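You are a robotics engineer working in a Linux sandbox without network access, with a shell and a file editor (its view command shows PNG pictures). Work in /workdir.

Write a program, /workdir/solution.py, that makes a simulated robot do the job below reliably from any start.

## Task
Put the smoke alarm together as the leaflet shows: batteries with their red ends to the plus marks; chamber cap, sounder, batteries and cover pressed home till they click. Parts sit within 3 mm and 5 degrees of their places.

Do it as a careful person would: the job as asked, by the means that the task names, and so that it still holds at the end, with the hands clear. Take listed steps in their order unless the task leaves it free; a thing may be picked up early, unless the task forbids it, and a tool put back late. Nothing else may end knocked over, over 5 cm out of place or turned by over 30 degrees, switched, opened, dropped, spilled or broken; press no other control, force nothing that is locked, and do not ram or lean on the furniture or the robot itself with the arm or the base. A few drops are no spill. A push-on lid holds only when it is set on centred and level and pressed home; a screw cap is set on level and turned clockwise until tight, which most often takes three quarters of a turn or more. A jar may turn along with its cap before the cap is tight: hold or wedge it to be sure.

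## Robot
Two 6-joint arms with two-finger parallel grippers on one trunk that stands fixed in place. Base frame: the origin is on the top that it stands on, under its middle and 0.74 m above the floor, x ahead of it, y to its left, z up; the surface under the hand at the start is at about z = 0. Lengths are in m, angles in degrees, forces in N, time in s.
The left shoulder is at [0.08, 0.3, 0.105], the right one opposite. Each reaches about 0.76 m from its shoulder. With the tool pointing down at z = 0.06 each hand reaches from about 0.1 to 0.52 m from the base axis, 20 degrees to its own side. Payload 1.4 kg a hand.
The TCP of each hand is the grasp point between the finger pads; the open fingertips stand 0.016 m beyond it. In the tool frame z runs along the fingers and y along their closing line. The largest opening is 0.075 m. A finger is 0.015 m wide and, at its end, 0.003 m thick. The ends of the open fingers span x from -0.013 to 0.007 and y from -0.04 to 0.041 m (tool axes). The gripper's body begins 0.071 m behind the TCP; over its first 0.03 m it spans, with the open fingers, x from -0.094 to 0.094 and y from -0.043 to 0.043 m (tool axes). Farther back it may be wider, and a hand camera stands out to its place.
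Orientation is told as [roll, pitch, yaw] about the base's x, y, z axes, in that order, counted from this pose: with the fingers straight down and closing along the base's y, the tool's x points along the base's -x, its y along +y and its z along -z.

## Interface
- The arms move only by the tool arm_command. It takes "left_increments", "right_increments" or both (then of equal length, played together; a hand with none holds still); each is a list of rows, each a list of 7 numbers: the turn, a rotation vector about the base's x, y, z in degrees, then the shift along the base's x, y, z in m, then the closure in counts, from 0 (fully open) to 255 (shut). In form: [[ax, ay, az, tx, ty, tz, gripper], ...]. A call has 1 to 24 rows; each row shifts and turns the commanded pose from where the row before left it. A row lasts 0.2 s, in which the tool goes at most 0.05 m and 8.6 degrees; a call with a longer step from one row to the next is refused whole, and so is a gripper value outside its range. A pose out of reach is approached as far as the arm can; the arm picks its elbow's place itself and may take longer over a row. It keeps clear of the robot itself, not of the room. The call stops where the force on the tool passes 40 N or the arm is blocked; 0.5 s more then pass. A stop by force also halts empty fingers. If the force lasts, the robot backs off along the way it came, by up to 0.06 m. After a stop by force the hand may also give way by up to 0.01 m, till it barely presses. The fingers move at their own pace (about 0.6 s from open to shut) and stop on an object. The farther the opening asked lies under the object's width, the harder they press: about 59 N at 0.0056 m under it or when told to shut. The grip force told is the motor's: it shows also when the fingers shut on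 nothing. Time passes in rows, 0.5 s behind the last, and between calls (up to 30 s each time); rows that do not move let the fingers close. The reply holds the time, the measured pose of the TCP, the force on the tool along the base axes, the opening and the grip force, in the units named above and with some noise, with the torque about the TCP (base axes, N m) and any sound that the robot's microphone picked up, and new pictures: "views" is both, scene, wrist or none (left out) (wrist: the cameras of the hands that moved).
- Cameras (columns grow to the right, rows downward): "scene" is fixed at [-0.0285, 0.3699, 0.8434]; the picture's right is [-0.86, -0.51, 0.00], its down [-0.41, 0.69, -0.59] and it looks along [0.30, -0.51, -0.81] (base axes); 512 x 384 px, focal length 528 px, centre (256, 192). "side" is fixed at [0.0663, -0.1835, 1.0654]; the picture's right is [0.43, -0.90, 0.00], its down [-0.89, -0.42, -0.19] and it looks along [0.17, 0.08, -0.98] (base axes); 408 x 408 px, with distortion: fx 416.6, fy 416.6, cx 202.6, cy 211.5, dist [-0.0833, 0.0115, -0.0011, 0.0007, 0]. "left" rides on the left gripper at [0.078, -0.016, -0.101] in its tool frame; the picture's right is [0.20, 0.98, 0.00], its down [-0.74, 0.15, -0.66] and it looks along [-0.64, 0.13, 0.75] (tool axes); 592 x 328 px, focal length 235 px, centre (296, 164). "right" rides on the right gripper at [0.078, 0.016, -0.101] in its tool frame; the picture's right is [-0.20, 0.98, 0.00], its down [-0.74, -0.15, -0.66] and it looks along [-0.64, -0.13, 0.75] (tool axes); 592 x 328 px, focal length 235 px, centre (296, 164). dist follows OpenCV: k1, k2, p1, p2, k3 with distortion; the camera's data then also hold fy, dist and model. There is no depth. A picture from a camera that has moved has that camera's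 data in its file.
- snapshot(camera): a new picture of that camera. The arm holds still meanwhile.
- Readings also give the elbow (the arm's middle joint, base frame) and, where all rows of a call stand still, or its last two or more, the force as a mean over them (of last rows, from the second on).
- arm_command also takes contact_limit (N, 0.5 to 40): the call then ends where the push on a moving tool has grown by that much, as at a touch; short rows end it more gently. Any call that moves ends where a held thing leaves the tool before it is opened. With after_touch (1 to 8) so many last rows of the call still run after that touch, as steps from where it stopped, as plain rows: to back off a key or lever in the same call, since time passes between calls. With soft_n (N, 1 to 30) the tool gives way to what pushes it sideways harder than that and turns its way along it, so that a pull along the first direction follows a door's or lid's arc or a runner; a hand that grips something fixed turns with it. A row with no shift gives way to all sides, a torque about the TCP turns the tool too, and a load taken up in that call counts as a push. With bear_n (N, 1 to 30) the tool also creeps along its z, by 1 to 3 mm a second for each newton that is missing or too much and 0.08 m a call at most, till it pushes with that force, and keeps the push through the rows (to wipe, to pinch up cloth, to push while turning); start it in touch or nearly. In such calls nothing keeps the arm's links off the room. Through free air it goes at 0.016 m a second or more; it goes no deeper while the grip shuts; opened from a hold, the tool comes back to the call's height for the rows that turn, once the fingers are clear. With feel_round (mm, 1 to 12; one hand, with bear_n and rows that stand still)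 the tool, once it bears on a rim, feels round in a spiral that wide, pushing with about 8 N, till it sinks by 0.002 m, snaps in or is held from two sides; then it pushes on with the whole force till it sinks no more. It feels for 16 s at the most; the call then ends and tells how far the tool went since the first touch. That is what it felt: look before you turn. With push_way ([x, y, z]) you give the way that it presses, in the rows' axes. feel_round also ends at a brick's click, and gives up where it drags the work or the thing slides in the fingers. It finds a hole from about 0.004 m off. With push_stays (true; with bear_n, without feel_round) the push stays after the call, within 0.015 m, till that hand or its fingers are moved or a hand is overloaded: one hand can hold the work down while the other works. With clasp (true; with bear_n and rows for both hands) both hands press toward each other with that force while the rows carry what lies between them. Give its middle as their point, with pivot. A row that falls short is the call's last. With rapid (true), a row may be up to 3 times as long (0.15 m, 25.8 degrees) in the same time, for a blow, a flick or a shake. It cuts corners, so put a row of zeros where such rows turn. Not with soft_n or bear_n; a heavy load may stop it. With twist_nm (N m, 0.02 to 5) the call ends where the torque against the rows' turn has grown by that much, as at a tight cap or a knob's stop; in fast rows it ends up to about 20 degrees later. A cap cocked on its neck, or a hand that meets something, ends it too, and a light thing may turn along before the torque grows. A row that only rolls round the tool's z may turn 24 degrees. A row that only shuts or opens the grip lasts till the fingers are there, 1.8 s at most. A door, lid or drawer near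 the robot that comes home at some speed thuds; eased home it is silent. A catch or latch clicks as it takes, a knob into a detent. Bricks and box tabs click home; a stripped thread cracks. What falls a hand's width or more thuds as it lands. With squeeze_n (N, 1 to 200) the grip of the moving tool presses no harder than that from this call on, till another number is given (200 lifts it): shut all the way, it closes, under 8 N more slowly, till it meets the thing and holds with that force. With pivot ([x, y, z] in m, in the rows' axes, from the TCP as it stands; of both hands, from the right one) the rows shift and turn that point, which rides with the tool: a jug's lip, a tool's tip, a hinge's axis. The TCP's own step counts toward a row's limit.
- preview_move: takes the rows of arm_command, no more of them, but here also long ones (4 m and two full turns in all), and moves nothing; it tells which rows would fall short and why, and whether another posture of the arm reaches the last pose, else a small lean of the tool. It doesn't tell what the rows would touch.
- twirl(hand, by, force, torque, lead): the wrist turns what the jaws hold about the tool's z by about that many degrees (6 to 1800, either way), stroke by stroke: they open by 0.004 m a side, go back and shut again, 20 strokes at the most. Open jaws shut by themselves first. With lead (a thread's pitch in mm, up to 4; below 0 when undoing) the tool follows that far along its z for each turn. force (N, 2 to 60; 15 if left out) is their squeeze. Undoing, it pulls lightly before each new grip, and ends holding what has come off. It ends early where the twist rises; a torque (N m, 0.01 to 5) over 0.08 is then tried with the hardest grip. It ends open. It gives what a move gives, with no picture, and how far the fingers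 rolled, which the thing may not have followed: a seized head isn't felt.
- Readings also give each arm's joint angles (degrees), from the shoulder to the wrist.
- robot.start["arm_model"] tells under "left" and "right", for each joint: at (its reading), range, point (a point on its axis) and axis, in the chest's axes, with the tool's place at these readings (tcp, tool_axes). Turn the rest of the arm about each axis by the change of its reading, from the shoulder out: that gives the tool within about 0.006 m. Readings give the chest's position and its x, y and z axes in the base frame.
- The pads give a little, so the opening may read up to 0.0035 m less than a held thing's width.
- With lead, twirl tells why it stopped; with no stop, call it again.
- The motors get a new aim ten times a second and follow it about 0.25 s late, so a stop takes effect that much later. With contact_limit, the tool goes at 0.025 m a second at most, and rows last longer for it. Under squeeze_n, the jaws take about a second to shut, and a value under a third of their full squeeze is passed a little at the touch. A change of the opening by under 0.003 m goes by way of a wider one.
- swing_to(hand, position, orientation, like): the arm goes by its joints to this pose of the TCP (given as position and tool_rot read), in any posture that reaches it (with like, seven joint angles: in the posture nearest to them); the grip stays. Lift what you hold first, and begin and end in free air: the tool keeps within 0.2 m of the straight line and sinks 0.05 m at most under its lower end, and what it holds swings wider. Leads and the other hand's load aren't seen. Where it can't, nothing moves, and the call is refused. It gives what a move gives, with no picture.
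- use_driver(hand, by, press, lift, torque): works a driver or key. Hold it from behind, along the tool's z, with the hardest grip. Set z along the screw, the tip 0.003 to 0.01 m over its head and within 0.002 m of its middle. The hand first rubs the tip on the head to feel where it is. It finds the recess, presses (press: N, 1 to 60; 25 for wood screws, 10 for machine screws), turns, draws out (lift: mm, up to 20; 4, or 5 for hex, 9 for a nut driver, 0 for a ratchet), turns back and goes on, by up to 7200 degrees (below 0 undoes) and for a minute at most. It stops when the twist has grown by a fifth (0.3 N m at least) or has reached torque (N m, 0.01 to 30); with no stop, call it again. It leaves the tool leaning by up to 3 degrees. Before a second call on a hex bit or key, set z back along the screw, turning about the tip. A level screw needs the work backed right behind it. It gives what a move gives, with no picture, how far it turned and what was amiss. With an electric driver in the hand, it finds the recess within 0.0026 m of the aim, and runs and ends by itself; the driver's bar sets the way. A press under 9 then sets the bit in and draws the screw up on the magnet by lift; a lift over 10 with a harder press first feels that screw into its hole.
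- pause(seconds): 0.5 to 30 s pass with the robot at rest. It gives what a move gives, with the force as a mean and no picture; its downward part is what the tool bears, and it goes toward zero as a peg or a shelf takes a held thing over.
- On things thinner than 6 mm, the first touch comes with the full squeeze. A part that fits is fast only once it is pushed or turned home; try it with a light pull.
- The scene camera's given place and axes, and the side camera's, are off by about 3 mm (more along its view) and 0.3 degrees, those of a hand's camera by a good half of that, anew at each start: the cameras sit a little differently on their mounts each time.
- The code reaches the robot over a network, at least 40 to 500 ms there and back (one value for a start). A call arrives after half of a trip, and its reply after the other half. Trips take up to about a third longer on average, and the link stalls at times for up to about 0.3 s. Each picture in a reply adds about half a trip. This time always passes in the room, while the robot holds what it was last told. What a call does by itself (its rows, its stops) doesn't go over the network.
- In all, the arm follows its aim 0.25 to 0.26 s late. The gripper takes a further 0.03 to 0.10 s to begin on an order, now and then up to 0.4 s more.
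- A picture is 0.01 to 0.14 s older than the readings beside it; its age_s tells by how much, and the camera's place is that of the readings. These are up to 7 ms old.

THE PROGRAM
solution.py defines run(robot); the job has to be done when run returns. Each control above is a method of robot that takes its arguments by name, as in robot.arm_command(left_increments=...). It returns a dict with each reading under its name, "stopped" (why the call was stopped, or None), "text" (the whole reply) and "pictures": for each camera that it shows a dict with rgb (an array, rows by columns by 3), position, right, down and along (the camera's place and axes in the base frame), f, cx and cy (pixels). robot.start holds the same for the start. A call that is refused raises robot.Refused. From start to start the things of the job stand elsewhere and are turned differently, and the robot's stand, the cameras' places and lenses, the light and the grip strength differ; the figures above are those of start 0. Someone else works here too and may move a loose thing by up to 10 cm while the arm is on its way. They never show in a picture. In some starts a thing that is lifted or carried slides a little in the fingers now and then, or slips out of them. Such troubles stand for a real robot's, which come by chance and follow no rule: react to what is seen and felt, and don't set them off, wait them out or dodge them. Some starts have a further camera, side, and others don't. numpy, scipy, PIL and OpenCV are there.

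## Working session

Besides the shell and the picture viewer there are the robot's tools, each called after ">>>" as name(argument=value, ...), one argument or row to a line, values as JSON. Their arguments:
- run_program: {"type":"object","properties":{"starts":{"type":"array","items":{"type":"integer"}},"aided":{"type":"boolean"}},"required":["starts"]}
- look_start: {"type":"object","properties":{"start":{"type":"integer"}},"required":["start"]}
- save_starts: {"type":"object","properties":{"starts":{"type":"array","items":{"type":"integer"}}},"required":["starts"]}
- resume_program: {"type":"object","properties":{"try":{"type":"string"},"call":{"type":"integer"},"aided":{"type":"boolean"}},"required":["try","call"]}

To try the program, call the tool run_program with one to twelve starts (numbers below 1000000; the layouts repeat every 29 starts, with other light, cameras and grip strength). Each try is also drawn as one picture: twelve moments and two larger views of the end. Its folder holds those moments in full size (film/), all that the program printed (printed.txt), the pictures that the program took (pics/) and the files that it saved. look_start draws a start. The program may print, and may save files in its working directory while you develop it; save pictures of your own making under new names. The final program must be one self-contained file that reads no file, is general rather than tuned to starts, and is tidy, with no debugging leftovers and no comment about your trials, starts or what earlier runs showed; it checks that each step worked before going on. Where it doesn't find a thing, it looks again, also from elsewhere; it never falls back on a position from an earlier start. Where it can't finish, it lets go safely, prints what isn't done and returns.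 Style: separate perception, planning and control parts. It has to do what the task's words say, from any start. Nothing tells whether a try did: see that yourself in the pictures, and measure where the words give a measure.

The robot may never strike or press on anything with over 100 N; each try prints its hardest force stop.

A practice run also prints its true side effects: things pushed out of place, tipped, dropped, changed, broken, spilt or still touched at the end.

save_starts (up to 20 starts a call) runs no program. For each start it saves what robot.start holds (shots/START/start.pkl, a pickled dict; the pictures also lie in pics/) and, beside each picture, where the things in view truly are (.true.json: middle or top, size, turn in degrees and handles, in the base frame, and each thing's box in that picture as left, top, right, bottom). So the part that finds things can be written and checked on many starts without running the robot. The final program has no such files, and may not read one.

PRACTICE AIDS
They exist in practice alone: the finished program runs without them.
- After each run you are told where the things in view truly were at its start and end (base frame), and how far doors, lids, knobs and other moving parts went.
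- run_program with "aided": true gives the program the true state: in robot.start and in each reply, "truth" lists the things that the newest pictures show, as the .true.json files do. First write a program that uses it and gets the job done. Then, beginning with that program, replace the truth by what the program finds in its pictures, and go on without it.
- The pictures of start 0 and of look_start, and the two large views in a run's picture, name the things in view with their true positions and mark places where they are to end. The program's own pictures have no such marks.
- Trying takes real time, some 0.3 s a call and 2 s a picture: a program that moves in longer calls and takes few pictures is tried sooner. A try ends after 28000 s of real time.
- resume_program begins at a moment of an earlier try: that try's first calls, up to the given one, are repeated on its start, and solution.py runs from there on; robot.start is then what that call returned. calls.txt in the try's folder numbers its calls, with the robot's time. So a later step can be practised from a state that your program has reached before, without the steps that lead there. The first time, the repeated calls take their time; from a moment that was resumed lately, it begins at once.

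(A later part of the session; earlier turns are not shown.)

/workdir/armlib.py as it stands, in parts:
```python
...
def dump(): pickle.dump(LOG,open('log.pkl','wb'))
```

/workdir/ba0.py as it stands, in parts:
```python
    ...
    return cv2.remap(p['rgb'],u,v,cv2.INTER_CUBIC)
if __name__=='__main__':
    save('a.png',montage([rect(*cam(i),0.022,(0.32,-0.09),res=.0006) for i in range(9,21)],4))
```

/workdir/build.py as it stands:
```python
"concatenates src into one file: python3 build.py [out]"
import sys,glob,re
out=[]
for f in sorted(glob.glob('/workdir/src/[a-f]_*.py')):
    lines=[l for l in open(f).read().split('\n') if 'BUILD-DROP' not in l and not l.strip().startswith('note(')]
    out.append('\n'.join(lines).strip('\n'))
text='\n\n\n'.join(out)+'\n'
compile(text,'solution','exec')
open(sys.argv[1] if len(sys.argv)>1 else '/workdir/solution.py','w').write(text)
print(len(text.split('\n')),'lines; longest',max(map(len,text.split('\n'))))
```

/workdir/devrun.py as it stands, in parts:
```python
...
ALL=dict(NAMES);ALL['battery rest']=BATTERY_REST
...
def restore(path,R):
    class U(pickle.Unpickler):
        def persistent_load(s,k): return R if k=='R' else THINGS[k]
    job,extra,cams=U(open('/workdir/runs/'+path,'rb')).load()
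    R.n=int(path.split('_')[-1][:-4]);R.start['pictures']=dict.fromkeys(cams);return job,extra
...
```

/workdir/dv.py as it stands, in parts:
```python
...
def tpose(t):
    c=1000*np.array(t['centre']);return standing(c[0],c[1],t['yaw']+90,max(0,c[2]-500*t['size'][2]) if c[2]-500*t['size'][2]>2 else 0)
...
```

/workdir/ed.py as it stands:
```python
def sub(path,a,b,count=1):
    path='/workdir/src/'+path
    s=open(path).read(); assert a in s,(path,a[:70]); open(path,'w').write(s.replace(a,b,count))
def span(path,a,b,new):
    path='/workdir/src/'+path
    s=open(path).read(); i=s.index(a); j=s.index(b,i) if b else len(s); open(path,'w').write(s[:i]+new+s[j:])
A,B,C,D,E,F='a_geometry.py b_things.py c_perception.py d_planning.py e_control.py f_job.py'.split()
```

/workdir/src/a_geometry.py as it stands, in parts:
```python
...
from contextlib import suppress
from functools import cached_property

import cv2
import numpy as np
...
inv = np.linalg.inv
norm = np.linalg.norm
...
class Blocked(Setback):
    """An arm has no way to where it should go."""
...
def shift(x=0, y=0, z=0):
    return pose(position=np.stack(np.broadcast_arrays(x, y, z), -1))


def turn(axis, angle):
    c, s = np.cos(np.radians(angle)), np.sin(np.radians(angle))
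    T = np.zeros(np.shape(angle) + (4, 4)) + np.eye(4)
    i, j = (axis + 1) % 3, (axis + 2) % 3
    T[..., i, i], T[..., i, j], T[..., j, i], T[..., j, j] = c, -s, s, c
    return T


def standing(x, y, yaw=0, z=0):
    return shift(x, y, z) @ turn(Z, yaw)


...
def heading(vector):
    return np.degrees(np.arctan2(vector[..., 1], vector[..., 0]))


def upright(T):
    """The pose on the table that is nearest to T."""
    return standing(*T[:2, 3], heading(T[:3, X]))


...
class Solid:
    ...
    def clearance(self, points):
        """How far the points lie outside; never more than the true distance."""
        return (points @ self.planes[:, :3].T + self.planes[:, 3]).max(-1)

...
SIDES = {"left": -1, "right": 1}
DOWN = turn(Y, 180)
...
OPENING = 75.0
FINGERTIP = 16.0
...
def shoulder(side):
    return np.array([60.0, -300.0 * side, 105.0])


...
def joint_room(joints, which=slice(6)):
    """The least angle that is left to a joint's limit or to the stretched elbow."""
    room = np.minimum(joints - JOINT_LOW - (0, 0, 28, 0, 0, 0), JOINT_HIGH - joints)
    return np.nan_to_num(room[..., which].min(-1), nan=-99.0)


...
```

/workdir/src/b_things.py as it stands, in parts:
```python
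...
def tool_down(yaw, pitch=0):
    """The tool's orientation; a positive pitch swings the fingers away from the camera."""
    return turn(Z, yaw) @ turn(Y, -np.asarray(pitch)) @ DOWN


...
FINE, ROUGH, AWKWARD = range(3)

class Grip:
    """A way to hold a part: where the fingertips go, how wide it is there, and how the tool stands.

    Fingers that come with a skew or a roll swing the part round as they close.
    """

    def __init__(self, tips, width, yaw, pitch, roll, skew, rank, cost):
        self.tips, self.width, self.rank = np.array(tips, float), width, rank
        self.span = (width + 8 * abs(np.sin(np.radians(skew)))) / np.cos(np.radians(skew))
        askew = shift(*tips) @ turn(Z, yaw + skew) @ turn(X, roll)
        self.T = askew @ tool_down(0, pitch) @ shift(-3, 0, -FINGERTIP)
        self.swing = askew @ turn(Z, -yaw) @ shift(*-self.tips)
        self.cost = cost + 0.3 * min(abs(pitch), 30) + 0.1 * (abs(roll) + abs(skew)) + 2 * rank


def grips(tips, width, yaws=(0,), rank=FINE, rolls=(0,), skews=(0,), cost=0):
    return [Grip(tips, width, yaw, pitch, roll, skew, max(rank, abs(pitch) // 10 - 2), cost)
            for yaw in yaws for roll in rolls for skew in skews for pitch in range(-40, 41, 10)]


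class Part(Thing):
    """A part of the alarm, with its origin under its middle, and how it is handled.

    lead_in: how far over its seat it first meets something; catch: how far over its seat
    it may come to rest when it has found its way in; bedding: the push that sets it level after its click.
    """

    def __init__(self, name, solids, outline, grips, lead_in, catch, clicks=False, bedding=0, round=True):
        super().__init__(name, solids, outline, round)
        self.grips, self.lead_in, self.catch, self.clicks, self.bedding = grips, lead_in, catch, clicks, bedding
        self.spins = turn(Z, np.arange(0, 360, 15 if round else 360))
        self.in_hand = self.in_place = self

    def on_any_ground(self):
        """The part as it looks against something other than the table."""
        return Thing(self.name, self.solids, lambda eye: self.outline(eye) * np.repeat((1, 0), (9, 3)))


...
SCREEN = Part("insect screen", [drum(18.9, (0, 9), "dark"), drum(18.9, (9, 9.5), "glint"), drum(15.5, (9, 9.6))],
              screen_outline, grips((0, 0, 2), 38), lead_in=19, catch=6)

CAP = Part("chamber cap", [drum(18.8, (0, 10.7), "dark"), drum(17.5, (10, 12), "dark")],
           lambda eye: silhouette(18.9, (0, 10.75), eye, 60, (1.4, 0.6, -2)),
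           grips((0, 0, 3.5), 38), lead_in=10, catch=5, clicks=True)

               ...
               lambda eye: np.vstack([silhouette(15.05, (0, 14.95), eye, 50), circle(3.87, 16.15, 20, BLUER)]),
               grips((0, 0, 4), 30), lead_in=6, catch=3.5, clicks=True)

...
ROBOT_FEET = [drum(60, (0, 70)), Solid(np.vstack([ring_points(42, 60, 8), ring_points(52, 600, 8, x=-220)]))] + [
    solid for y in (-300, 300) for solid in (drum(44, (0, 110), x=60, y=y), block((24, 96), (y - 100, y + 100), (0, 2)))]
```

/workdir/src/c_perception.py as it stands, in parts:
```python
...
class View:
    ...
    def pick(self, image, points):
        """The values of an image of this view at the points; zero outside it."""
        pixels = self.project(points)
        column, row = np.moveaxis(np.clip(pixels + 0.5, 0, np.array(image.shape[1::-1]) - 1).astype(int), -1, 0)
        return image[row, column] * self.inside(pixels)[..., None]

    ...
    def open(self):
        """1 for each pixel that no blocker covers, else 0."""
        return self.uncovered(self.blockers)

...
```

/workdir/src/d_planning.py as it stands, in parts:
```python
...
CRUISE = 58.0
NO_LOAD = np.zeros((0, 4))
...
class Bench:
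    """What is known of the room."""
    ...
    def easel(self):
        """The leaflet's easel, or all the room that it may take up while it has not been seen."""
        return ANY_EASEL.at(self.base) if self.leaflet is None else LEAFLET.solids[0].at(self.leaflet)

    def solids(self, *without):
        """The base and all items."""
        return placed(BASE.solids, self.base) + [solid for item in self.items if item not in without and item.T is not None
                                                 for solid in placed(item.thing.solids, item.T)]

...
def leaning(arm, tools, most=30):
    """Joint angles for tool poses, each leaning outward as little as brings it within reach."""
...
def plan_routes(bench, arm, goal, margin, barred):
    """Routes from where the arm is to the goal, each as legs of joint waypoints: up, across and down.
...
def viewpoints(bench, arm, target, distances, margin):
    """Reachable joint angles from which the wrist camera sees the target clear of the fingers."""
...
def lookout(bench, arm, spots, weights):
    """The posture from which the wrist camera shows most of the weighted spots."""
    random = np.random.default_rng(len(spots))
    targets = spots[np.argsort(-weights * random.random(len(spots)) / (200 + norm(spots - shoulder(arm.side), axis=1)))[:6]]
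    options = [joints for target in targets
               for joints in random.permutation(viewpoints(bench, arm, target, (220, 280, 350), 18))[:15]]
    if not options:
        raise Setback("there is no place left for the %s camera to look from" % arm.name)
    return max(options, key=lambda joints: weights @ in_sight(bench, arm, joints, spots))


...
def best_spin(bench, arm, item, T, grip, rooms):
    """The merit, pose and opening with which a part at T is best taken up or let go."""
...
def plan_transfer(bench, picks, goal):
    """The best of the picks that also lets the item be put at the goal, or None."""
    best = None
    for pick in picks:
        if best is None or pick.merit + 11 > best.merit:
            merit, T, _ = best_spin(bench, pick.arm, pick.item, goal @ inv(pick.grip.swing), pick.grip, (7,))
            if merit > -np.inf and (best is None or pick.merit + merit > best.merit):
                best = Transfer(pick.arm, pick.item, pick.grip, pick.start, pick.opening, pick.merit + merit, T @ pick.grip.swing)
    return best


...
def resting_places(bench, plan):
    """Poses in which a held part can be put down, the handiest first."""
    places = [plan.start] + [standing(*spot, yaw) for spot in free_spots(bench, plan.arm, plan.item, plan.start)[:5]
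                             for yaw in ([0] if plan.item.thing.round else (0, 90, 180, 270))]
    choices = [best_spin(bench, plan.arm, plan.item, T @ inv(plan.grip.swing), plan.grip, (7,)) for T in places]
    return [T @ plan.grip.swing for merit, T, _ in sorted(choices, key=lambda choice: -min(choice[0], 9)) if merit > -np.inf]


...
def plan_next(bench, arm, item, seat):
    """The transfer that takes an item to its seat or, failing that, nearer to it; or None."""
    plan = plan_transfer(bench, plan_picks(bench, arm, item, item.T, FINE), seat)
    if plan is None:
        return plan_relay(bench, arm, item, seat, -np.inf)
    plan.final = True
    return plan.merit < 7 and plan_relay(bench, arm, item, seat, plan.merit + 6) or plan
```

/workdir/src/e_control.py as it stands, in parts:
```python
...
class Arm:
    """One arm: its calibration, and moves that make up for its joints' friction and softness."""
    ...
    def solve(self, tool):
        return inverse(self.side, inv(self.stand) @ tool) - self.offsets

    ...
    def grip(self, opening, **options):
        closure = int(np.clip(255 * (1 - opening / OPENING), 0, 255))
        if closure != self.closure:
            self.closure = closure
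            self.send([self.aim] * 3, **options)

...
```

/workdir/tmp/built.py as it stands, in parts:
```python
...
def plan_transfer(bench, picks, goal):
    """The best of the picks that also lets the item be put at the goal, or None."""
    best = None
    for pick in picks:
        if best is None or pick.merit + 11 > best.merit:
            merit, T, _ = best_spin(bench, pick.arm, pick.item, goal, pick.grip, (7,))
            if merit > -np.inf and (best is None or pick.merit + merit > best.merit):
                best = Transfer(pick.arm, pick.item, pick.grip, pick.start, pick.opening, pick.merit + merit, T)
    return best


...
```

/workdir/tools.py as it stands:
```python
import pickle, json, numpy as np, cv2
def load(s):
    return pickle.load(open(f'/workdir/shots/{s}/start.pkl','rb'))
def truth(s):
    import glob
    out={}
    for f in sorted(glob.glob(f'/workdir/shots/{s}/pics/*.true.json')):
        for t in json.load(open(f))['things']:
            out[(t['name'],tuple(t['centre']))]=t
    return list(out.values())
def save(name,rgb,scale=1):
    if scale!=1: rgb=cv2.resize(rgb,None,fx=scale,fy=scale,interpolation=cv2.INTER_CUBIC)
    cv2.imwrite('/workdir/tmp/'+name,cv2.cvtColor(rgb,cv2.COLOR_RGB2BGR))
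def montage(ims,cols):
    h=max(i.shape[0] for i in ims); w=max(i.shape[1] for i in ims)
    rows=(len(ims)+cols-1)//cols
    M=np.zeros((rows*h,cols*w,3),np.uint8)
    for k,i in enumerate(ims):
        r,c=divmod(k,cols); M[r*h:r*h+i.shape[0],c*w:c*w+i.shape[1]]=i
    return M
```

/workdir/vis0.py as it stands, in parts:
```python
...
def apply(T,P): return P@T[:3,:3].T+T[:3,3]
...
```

```bash
cd /workdir && sed -n 68,195p runs/047_start471/calls.txt | awk '{printf "%s:%s:%s ", $1,$2,substr($4,1,4)}'; cat > solution.py <<'E'
import pickle
def run(robot):
    out=[robot.start]
    print({k:v for k,v in robot.start.items() if k not in ('pictures','text','truth','arm_model')})
    for c in ('left','scene','right','side'):
        try:
            d=robot.snapshot(camera=c);out.append(d)
            print(c,[(t['name'],t['centre'],t.get('yaw')) for t in d.get('truth',[])])
        except Exception as e: print(c,e)
    pickle.dump(out,open('o.pkl','wb'))
E
```

```text
68:146.3:arm_ 69:148.4:arm_ 70:150.1:arm_ 71:151.2:arm_ 72:152.3:arm_ 73:154.0:arm_ 74:155.1:arm_ 75:156.2:arm_ 76:157.4:arm_ 77:158.5:arm_ 78:159.6:arm_ 79:160.7:arm_ 80:161.6:arm_ 81:164.3:arm_ 82:166.4:arm_ 83:167.2:arm_ 84:169.6:arm_ 85:170.0:prev 86:175.6:arm_ 87:178.3:arm_ 88:179.2:arm_ 89:181.9:paus 90:182.2:snap 91:182.5:snap 92:188.0:arm_ 93:189.1:prev 94:194.1:arm_ 95:195.0:arm_ 96:195.3:snap 97:195.5:snap 98:201.1:snap 99:201.3:snap 100:207.1:prev 101:209.2:arm_ 102:210.1:arm_ 103:210.4:snap 104:210.7:snap 105:217.1:prev 106:219.4:arm_ 107:220.3:arm_ 108:220.6:snap 109:220.8:snap 110:226.9:prev 111:230.2:arm_ 112:231.1:arm_ 113:231.3:snap 114:231.6:snap 115:237.9:prev 116:241.6:arm_ 117:242.5:arm_ 118:242.7:snap 119:243.0:snap 120:247.9:prev 121:252.0:arm_ 122:252.4:prev 123:257.1:arm_ 124:258.0:arm_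 125:260.8:prev 126:264.7:arm_ 127:265.6:arm_ 128:268.0:prev 129:273.5:arm_ 130:275.6:arm_ 131:276.5:arm_ 132:277.9:prev 133:282.2:arm_ 134:283.1:arm_ 135:286.1:prev 136:290.0:arm_ 137:291.0:arm_ 138:300.6:prev 139:306.1:arm_ 140:307.0:arm_ 141:307.3:snap 142:307.5:snap 143:313.5:prev 144:317.2:arm_ 145:318.1:arm_ 146:318.4:snap 147:318.7:snap 148:324.6:prev 149:329.3:arm_ 150:330.2:arm_ 151:330.4:snap 152:330.7:snap 153:335.8:snap 154:336.0:snap 155:339.8:snap 156:340.1:snap 157:344.3:snap 158:344.6:snap 159:348.7:snap 160:348.9:snap 161:353.1:snap 162:353.4:snap 163:357.4:snap 164:357.6:snap 165:361.5:snap 166:361.7:snap 167:365.8:snap 168:366.1:snap 169:369.9:snap 170:370.2:snap 171:374.3:snap 172:374.6:snap 173:378.6:snap 174:378.9:snap 175:382.5:snap 176:382.7:snap 177:387.1:snap 178:387.3:snap 179:391.5:snap 180:391.8:snap 181:395.5:snap 182:395.8:snap 183:399.6:snap 184:399.8:snap 185:403.9:snap 186:404.2:snap 187:408.6:snap 188:408.9:snap 189:412.8:snap 190:413.1:snap 191:417.0:snap 192:417.2:snap 193:421.7:prev 194:427.2:arm_ 195:428.5:arm_ 
```

>>> resume_program(
  try="047_start471",
  call=88,
  aided=true,
)

```text
start 471: the program ran to its end; ended at 178 s after 4 calls; force stops 0; side effects: none; picture: runs/049_start471/film.png
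truly, at the start (base frame, m): circuit board middle [0.379, 0.615, 0.013], turned -34.0 degrees; insect screen middle [0.345, 0.469, 0.005], turned 16.0 degrees; red test plunger middle [0.208, 0.338, 0.022], turned 128.0 degrees; chamber cap middle [0.57, 0.414, 0.006], turned -90.0 degrees; sounder middle [0.313, 0.402, 0.008], turned -141.0 degrees; blue battery middle [0.098, -0.005, 0.007], turned -140.0 degrees; blue battery middle [0.135, 0.174, 0.007], turned 112.0 degrees; alarm cover middle [0.438, -0.205, 0.027], turned 128.0 degrees; battery rest middle [0.265, 0.025, 0.006], turned -90.0 degrees; white pizza box lid flap middle [0.21, -0.682, 0.002], turned to 0.0 degrees (shut 90.0, open 0.0)
truly, at the end (base frame, m): circuit board middle [0.32, 0.21, 0.043], turned -90.0 degrees; insect screen middle [0.321, 0.177, 0.042], turned -60.0 degrees; red test plunger middle [0.208, 0.338, 0.022], turned 128.0 degrees; chamber cap middle [0.633, 0.4, 0.006], turned -95.0 degrees; sounder middle [0.313, 0.402, 0.008], turned -141.0 degrees; blue battery middle [0.098, -0.005, 0.007], turned -140.0 degrees; blue battery middle [0.135, 0.174, 0.007], turned 112.0 degrees; alarm cover middle [0.438, -0.205, 0.027], turned 128.0 degrees; leaflet middle [0.613, 0.134, 0.133], turned -89.0 degrees; battery rest middle [0.265, 0.025, 0.006], turned -90.0 degrees; white pizza box lid flap middle [0.21, -0.682, 0.002], turned to 0.0 degrees (shut 90.0, open 0.0)
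truly, parts that move: white pizza box lid flap turns from 90 (shut) to 0 (open) degrees: 0 at the start, 0 to 0 on the way, 0 at the end
0.03], 'right_opening': 0.0748, 'right_finger_force': 0.1, 'right_joint angles': [0.8, -17.0, 0.0, 113.3, 83.6, 90.3, 0.7], 'right_elbow': [0.0037, -0.2971, 0.3584], "left joints allow a turn about the tool's z of": [20.0, -10.0], 'chest position': [0.0002, 0.0001, 0.1052], 'chest axes': [[1.0, 0.0, 0.0], [0.0, 1.0, 0.0], [0.0, 0.0, 1.0]]}
left [('circuit board', [0.32, 0.21, 0.043], -90.0), ('insect screen', [0.321, 0.177, 0.042], -60.0), ('red test plunger', [0.208, 0.338, 0.022], 128.0), ('chamber cap', [0.633, 0.4, 0.006], -95.0), ('sounder', [0.313, 0.402, 0.008], -141.0), ('blue battery', [0.098, -0.005, 0.007], -140.0), ('blue battery', [0.135, 0.174, 0.007], 112.0), ('alarm cover', [0.438, -0.205, 0.027], 128.0), ('leaflet', [0.613, 0.134, 0.133], -89.0), ('battery rest', [0.265, 0.025, 0.006], -90.0), ('white pizza box lid flap', [0.21, -0.682, 0.002], None)]
scene [('circuit board', [0.32, 0.21, 0.043], -90.0), ('insect screen', [0.321, 0.177, 0.042], -60.0), ('red test plunger', [0.208, 0.338, 0.022], 128.0), ('chamber cap', [0.633, 0.4, 0.006], -95.0), ('sounder', [0.313, 0.402, 0.008], -141.0), ('blue battery', [0.098, -0.005, 0.007], -140.0), ('blue battery', [0.135, 0.174, 0.007], 112.0), ('alarm cover', [0.438, -0.205, 0.027], 128.0), ('leaflet', [0.613, 0.134, 0.133], -89.0), ('battery rest', [0.265, 0.025, 0.006], -90.0), ('white pizza box lid flap', [0.21, -0.682, 0.002], None)]
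right [('circuit board', [0.32, 0.21, 0.043], -90.0), ('insect screen', [0.321, 0.177, 0.042], -60.0), ('red test plunger', [0.208, 0.338, 0.022], 128.0), ('chamber cap', [0.633, 0.4, 0.006], -95.0), ('sounder', [0.313, 0.402, 0.008], -141.0), ('blue battery', [0.098, -0.005, 0.007], -140.0), ('blue battery', [0.135, 0.174, 0.007], 112.0), ('alarm cover', [0.438, -0.205, 0.027], 128.0), ('leaflet', [0.613, 0.134, 0.133], -89.0), ('battery rest', [0.265, 0.025, 0.006], -90.0), ('white pizza box lid flap', [0.21, -0.682, 0.002], None)]
side [('circuit board', [0.32, 0.21, 0.043], -90.0), ('insect screen', [0.321, 0.177, 0.042], -60.0), ('red test plunger', [0.208, 0.338, 0.022], 128.0), ('chamber cap', [0.633, 0.4, 0.006], -95.0), ('sounder', [0.313, 0.402, 0.008], -141.0), ('blue battery', [0.098, -0.005, 0.007], -140.0), ('blue battery', [0.135, 0.174, 0.007], 112.0), ('alarm cover', [0.438, -0.205, 0.027], 128.0), ('leaflet', [0.613, 0.134, 0.133], -89.0), ('battery rest', [0.265, 0.025, 0.006], -90.0), ('white pizza box lid flap', [0.21, -0.682, 0.002], None)]
```

```bash
cd /workdir && python3 build.py && cp -r src src_ctx12_v5 && cat dv.py | head -60; ls runs/048_start471 runs/049_start471; ls shots | head -100 | tr '\n' ' '; nproc
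```

```text
2043 lines; longest 131
"dev helpers"
import sys;sys.path.insert(0,'/workdir/src');sys.path.insert(0,'/workdir')
import pickle,json,time,glob
from c_perception import *
from tools import *
np.set_printoptions(precision=2,suppress=True,linewidth=200)
def readq(d,h):
    T=pose(Rotation.from_euler('xyz',d[h+'_tool_rot'],degrees=True).as_matrix()@DOWN[:3,:3],1000*np.array(d[h+'_position']))
    return inverse(SIDES[h],T)
def overlay(view,items,s=3,box=None,pad=20,gamma=.75):
    im=cv2.resize((255*(view.rgb/255)**gamma).astype(np.uint8),None,fx=s,fy=s,interpolation=cv2.INTER_CUBIC);U=[]
    for th,T in items:
        o=visible_outline(view,th,T)
        if not len(o): continue
        uv=view.project(apply(T,o[:,:3]));U.append(uv)
        f,n,px=find_edges(view,moved(o,T),2);ok=f&(np.abs(((px-uv)*n).sum(1))<.7)
        for p,k in zip((uv+.5)*s-.5,ok): cv2.circle(im,(int(p[0]*16),int(p[1]*16)),16,(0,255,255) if k else (255,0,255),-1,cv2.LINE_AA,4)
    if box=='auto' and U:
        u=U[0];box=np.r_[np.maximum(u.min(0)-pad,0),u.max(0)+pad].astype(int)
    if box is not None and not isinstance(box,str): im=im[box[1]*s:box[3]*s,box[0]*s:box[2]*s]
    return im
NAMES={'circuit board':CIRCUIT,'insect screen':SCREEN,'chamber cap':CAP,'sounder':SOUNDER,'red test plunger':PLUNGER,'blue battery':BATTERY,'alarm cover':COVER}
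def tpose(t):
    c=1000*np.array(t['centre']);return standing(c[0],c[1],t['yaw']+90,max(0,c[2]-500*t['size'][2]) if c[2]-500*t['size'][2]>2 else 0)
def tboard(tr):
    r=[t for t in tr if t['name']=='battery rest'][0]
    return standing(1000*r['centre'][0],1000*r['centre'][1],r['yaw']+90)@shift(56,185)
def bundle(groups,make,par,free,reaches=(4,3,2,2,2,2),sig=3.):
    """groups: list of dict(views,T,T0,spread,[arg]); make(par,arg)->Thing"""
    par=dict(par);p0=dict(par);probes=np.vstack([np.zeros(6),0.01*np.eye(6)])
    for reach in reaches:
        H=np.eye(len(free))/sig**2;g=np.array([par[k]-p0[k] for k in free])/sig**2;R=[]
        ths={}
        def mk(k,arg):
            if (k,arg) not in ths:
                p=dict(par)
                if k: p[k]+=.01
                ths[k,arg]=make(p,arg)
            return ths[k,arg]
        for G in groups:
            th=mk(None,G.get('arg'));G['T'],G['share']=fit(G['views'],th,G['T0'],G['spread'],(reach,),G['T']);T=G['T']
            A=[];B=[];r=[]
            for v in G['views']:
                eye=apply(inv(T),v.eye);o=th.outline(eye);vis=~hidden(eye,o[:,:3],th.solids,-.6)&v.sees(apply(T,o[:,:3]))
                if not vis.any(): continue
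                f,n,px=find_edges(v,moved(o,T),reach);f&=vis
                res=lambda TT,oo:((v.project(apply(TT,oo[f,:3]))-px[f])*n[f]).sum(-1)
                m=res(nudged(T,probes),o);r.append(m[0]);B.append((m[1:]-m[0])/.01)
                a=[]
                for k in free:
                    oo=mk(k,G.get('arg')).outline(eye);a.append((res(T,oo)-m[0])/.01 if len(oo)==len(o) else 0*m[0])
                A.append(np.array(a))
            if not r: continue
            A,B,r=np.hstack(A),np.hstack(B),np.hstack(r);w=1/(1+(5*r/reach)**2)/(.3*reach)**2;R.append(r)
            S=np.diag(1/np.square(G['spread']));K=inv((B*w)@B.T+S);AB=(A*w)@B.T
            H+=(A*w)@A.T-AB@K@AB.T;g+=(A*w)@r-AB@K@((B*w)@r+S@gap(G['T0'],T))
        d=-np.linalg.solve(H,g)
        for k,x in zip(free,d): par[k]+=x
        print(reach,'med',np.median(np.abs(np.hstack(R))).round(3),'share',np.mean([G['share'] for G in groups]).round(2))
    print(', '.join(f'{k}={par[k]:.2f}({s:.2f})' for k,s in zip(free,np.sqrt(np.diag(inv(H))))))
runs/048_start471:
calls.txt
dev.txt
film
film.png
log.pkl
pics
printed.txt
solution.py
state_118.pkl
state_152.pkl
state_17.pkl
state_185.pkl
state_254.pkl
state_337.pkl
state_43.pkl
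state_74.pkl

runs/049_start471:
calls.txt
film
film.png
o.pkl
pics
printed.txt
solution.py
0 1 10 11 12 13 14 15 16 17 18 19 2 20 21 22 23 24 25 26 27 28 29 3 30 31 32 33 34 35 36 37 38 39 4 5 6 7 8 9 2
```

```bash
cd /workdir && cat > u1.py <<'E'
from devrun import *
class FR: 
    start={}
R=FR()
job,k=restore('048_start471/state_74.pkl',R)
b=job.bench;arm=job.main
it=[i for i in b.items if i.thing is CAP][0]
print(it.T[:3,3],b.leaflet[:3,3],heading(b.leaflet[:3,0]),b.base[:3,3])
it.T=standing(633,400)
for g in CAP.grips:
    tools=it.T@CAP.spins@g.T
    j=arm.solve(tools);jr=joint_room(j)
    row=[]
    for k in range(len(j)):
        if jr[k]>0:
            o=[]
            for rise,lean in ((0,0),(15,6),(58,30)):
                a=leaning(arm,shift(z=rise)@tools[k],lean)
                o.append('%d/%d'%(b.clearance(arm,np.nan_to_num(a),48,NO_LOAD,it),joint_room(a)))
            row.append('%d:'%(15*k)+','.join(o))
    print('cost',g.cost,*row)
o=pickle.load(open('runs/049_start471/o.pkl','rb'))
ims=[np.asarray(o[1]['pictures']['left']['rgb']),np.asarray(o[2]['pictures']['scene']['rgb']),np.asarray(o[4]['pictures']['side']['rgb'])]
H=420
cv2.imwrite('tmp/a.png',np.hstack([cv2.resize(i,(int(i.shape[1]*H/i.shape[0]),H)) for i in ims])[...,::-1])
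E
python3 u1.py
```

```text
[576.33 413.96   0.  ] [612.41 130.46   0.  ] 0.7158503762371583 [319.29 210.64  -0.  ]
cost 13.0
cost 11.0
cost 6.0
cost 3.0
cost 0.0
cost 3.0
cost 6.0
cost 11.0 0:-16/10,-16/5,-18/15 15:-25/10,-25/6,-26/4 30:-31/5,-32/13,-32/11 345:-18/3,-19/11,-20/9
cost 13.0 0:-16/38,-16/36,-16/28 15:-29/38,-29/36,-29/29 30:-39/34,-39/32,-39/24 45:-44/25,-44/22,-44/11 60:-69/3,-62/12,-46/10 330:-6/22,-6/19,-6/6 345:-12/33,-12/31,-12/22
```

View /workdir/tmp/a.png

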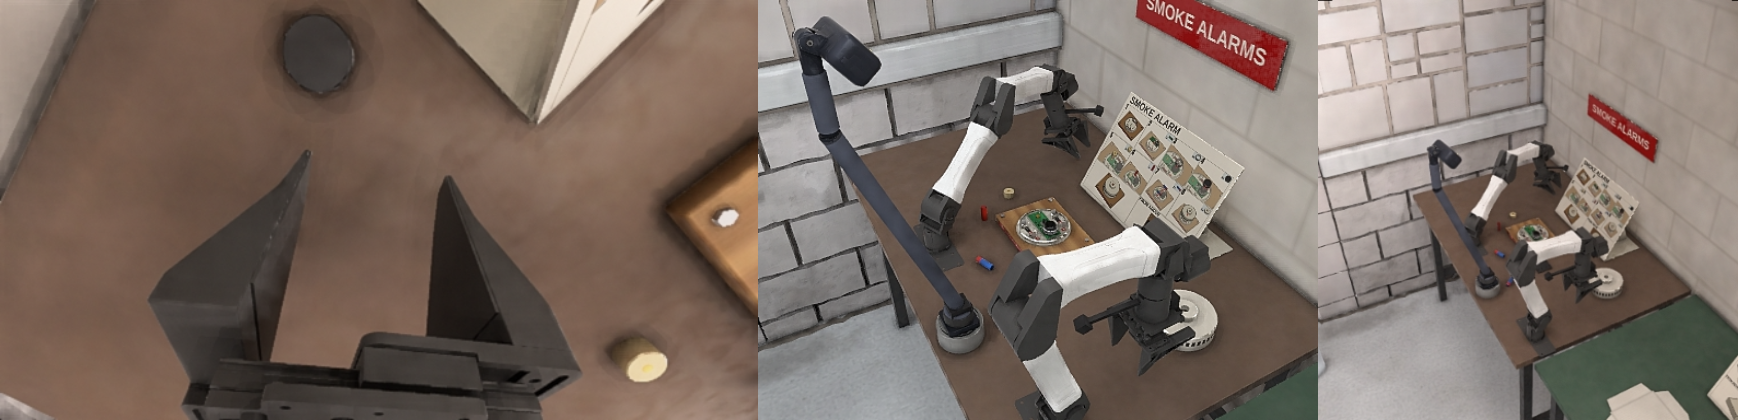

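```bash
cd /workdir && cat tools.py | head -40; ls shots/7 shots/7/pics; cat shots/7/pics/*scene.true.json | head -c 900; echo; grep -l -E "otherwise|not where" runs/*/dev.txt runs/*/printed.txt | sed 's#/[a-z]*.txt##' | sort -u | wc -l; ls -d runs/* | wc -l
```

```text
import pickle, json, numpy as np, cv2
def load(s):
    return pickle.load(open(f'/workdir/shots/{s}/start.pkl','rb'))
def truth(s):
    import glob
    out={}
    for f in sorted(glob.glob(f'/workdir/shots/{s}/pics/*.true.json')):
        for t in json.load(open(f))['things']:
            out[(t['name'],tuple(t['centre']))]=t
    return list(out.values())
def save(name,rgb,scale=1):
    if scale!=1: rgb=cv2.resize(rgb,None,fx=scale,fy=scale,interpolation=cv2.INTER_CUBIC)
    cv2.imwrite('/workdir/tmp/'+name,cv2.cvtColor(rgb,cv2.COLOR_RGB2BGR))
def montage(ims,cols):
    h=max(i.shape[0] for i in ims); w=max(i.shape[1] for i in ims)
    rows=(len(ims)+cols-1)//cols
    M=np.zeros((rows*h,cols*w,3),np.uint8)
    for k,i in enumerate(ims):
        r,c=divmod(k,cols); M[r*h:r*h+i.shape[0],c*w:c*w+i.shape[1]]=i
    return M
shots/7:
pics
start.pkl

shots/7/pics:
000_left.json
000_left.png
000_left.true.json
000_right.json
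000_right.png
000_right.true.json
000_scene.json
000_scene.png
000_scene.true.json
000_side.json
000_side.png
000_side.true.json
{"time_s": 0.0, "things": [{"name": "circuit board", "centre": [0.379, 0.615, 0.013], "size": [0.106, 0.042, 0.026], "yaw": -34.0, "tilt": 0, "foot_top_z": [0.0, 0.026], "box": [199, 129, 233, 141]}, {"name": "insect screen", "centre": [0.345, 0.469, 0.005], "size": [0.038, 0.038, 0.01], "yaw": 16.0, "tilt": 0, "foot_top_z": [0.0, 0.01], "box": [220, 155, 233, 164]}, {"name": "red test plunger", "centre": [0.208, 0.338, 0.022], "size": [0.016, 0.016, 0.043], "yaw": 128.0, "tilt": 0, "foot_top_z": [0.0, 0.043], "box": [198, 183, 205, 199]}, {"name": "chamber cap", "centre": [0.57, 0.414, 0.006], "size": [0.038, 0.038, 0.012], "yaw": -90.0, "tilt": 0, "foot_top_z": [0.0, 0.012], "box": [293, 144, 305, 154]}, {"name": "sounder", "centre": [0.313, 0.402, 0.008], "size": [0.03, 0.03, 0.016], "yaw": -141.0, "tilt": 0, "foot_top_z": [0.0, 0.016], "box": [221, 168, 232, 178]}, {"name": "blue bat
63
222
```

```bash
cd /workdir
cat > u2.py <<'E'
"how often has a moved part no pick at all: u2.py half"
from devrun import *
BO=pickle.load(open('tmp/boards.pkl','rb'))
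class FR:
    def __init__(s,d): s.start=d
def bench_of(s):
    R=FR(load(s));b=Bench([Arm(R,n) for n in SIDES]);b.base,b.leaflet=BO[s]
    tr=truth(s)+(truth(s+29) if s+29<40 else [])
    tr=list({(t['name'],tuple(np.round(t['centre'],2))):t for t in tr}.values())
    for t in tr:
        th=ALL.get(t['name'])
        it=next((i for i in b.items if i.thing is th and i.T is None),None)
        if it: it.T=tpose(t)
    for a in b.arms:
        a.home=a.solve(shift(*shoulder(a.side)[:2])@turn(Z,a.side*-15)@shift(170-44,0,130)@DOWN)
    return b
def cases(b,s,n):
    rng=np.random.default_rng(s)
    for it in b.items[:8]:
        T0=it.T
        if T0 is None: continue
        for k in range(n):
            for _ in range(50):
                a=rng.uniform(0,360);d=rng.uniform(40,100)
                T=standing(*(T0[:2,3]+d*turn(Z,a)[:2,0]),heading(T0[:3,0])+rng.uniform(-20,20))
                pts=apply(T,it.thing.corners);loc=apply(inv(b.base),pts)
                if min(so.clearance(pts).min() for so in b.solids(it)+ROBOT_FEET+[b.easel()])>10 and loc[:,0].min()>-370 and loc[:,0].max()<400 and np.abs(loc[:,1]).max()<580: break
            else: continue
            it.T=T;yield it;it.T=T0
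        it.T=None
def any_pick(b,it):
    for arm in sorted(b.arms,key=lambda a:norm(shoulder(a.side)-it.T[:3,3])):
        for g in sorted(it.thing.grips,key=lambda g:g.cost):
            if best_spin(b,arm,it,it.T,g,(10,))[0]>-np.inf: return True
if __name__=='__main__':
    tot=0;bad=[]
    for s in range(int(sys.argv[1]),29,2):
        b=bench_of(s)
        for it in cases(b,s,10):
            tot+=1
            if not any_pick(b,it):
                p=it.T[:3,3];bad.append((s,b.items.index(it),it.T))
                print(s,it.thing.name,p[:2].round(),'reach %d'%min(norm((shoulder(k)-p)[:2]) for k in (-1,1)),'in leaflet',apply(inv(b.leaflet),p)[:2].round() if b.leaflet is not None else None,'feet %d'%min(so.clearance(p+(0,0,1)) for so in ROBOT_FEET),'others %d'%min(so.clearance(p+(0,0,1)) for so in b.solids(it)),flush=True)
    print(len(bad),'of',tot);pickle.dump(bad,open('tmp/bad%s.pkl'%sys.argv[1],'wb'))
E
export OMP_NUM_THREADS=1 OPENBLAS_NUM_THREADS=1; time (python3 u2.py 0 > tmp/u0.txt 2>&1 & python3 u2.py 1 > tmp/u1.txt 2>&1; wait); cat tmp/u0.txt tmp/u1.txt | sort -k2,3 | cut -c1-120
```

```text
7 chamber cap [636. 382.] reach 581 in leaflet [ 26. 249.] feet 533 others 228
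3 insect screen [ 135. -277.] reach 78 in leaflet [-472.  -88.] feet 34 others 92
2 of 1114
0 of 1200
real	0m15.559s
user	0m28.957s
sys	0m0.166s
```

```bash
cd /workdir && cat > e2.py <<'E'
from ed import *
span(B,'class Grip:','class Part(Thing)','''class Grip:
    """A way to hold a part: where the fingertips go, how wide it is there, and how the tool stands.

    Fingers that come with a roll, with a skew or off to one side swing the part along as they
    close, and the grip then becomes a plain one.
    """

    def __init__(self, tips, width, yaw, pitch, roll=0, skew=0, aside=0, rank=FINE, cost=0):
        self.tips, self.width, self.rank = np.array(tips, float), width, rank
        self.span = (width + 8 * abs(np.sin(np.radians(skew)))) / np.cos(np.radians(skew)) + 2 * abs(aside)
        askew = shift(*tips) @ turn(Z, yaw + skew) @ turn(X, roll) @ shift(y=aside)
        self.T = askew @ tool_down(0, pitch) @ shift(-3, 0, -FINGERTIP)
        self.swing = askew @ turn(Z, -yaw) @ shift(*-self.tips)
        self.closed = Grip(tips, width, yaw, pitch) if roll or skew or aside else self
        self.cost = cost + 0.3 * min(abs(pitch), 30) + 0.1 * (abs(roll) + abs(skew) + abs(aside)) + 2 * rank


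def grips(tips, width, yaws=(0,), rank=FINE, rolls=(0,), skews=(0,), asides=(0,), cost=0):
    return [Grip(tips, width, yaw, pitch, roll, skew, aside, max(rank, abs(pitch) // 10 - 2), cost)
            for yaw, roll, skew, aside, pitch in product(yaws, rolls, skews, asides, range(-40, 41, 10))]


def disc_grips(height, width):
    """The grips on a flat round part, which slides on the table when one finger meets it first."""
    aside = (OPENING - 10 - width) / 2
    return grips((0, 0, height), width) + grips((0, 0, height), width, rank=AWKWARD, asides=(-aside, aside))


''')
sub(A,'from functools import cached_property\n','from functools import cached_property\nfrom itertools import islice, product\n')
sub(B,'grips((0, 0, 2), 38), lead_in=19','disc_grips(2, 38), lead_in=19')
sub(B,'grips((0, 0, 3.5), 38), lead_in=10','disc_grips(3.5, 38), lead_in=10')
sub(B,'grips((0, 0, 4), 30), lead_in=6','disc_grips(4, 30), lead_in=6')
sub(D,'''best_spin(bench, pick.arm, pick.item, goal @ inv(pick.grip.swing), pick.grip, (7,))''','''best_spin(bench, pick.arm, pick.item, goal, pick.grip.closed, (7,))''')
sub(D,'pick.merit + merit, T @ pick.grip.swing)','pick.merit + merit, T)')
sub(D,'T @ inv(plan.grip.swing), plan.grip, (7,))','T, plan.grip.closed, (7,))')
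sub(D,'return [T @ plan.grip.swing for merit','return [T for merit')
span(D,'    targets = spots[np.argsort(-weights','    return max(options, key=lambda joints: weights','''    targets = spots[np.argsort(-weights * random.random(len(spots)) / (200 + norm(spots - shoulder(arm.side), axis=1)))]
    choices = filter(len, (viewpoints(bench, arm, target, (220, 280, 350), 18) for target in targets))
    options = [joints for choice in islice(choices, 6) for joints in random.permutation(choice)[:15]]
    if not options:
        raise Blocked("there is no place for the %s camera to look from" % arm.name)
''')
E
python3 e2.py && cat > u3.py <<'E'
from u2 import *
b=bench_of(7);arm=b.arms[0]
for i in b.items[:2]: i.T=None
it=b.items[2]
arm.joints=arm.aim=arm.solve(b.base@shift(0,0,110)@DOWN)
for y in range(240,301,10):
    o=[]
    for x in range(-140,81,20):
        it.T=upright(b.leaflet@shift(x,y));t=time.process_time()
        p=plan_next(b,arm,it,b.base@shift(0,-32,47))
        if p is None: o.append('   -  ');continue
        p.arm.opening=p.opening
        d=leaning(p.arm, shift(z=np.linspace(CRUISE + 4 - p.grip.tips[Z], -1, 5)) @ p.start @ p.grip.T)
        r=next(plan_routes(b,p.arm,d[0],14,[]),None)
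        o.append('%s%s%s%3d'%('F' if p.final else 'R','a' if p.grip.closed is not p.grip else ' ',' ' if r else '!',p.merit))
    print(y,*o,flush=True)
E
time python3 u3.py
```

```text
240 F   20 F   20 F   18 Ra  17 R   10 Ra   7 Ra   7 Ra   5    -      -      -      -  
250 F   21 F   20 F   20 F   14 R   11 R   10 R   10 R   10 Ra   3    -      -      -  
260 F   21 F   21 F   21 F   19 R   12 R   12 R   12 R   10 Ra   7    -      -      -  
270 F   21 F   21 F   21 F   18 F   10 F   10 R   12 Ra  10 Ra   9 Ra   4    -      -  
280 F   21 F   21 F   20 F   18 F   14 F   13 F   10 R   12 Ra  11 Ra  11 Ra  10    -  
290 F   21 F   21 F   20 F   18 F   14 F   14 F   11 F   10 R   12 R   12 Ra  11    -  
300 F   21 F   21 F   20 F   18 F   17 F   15 F ! 14 F   11 R   14 R   12 R   12    -  
real	0m31.339s
user	0m30.958s
sys	0m0.215s
```

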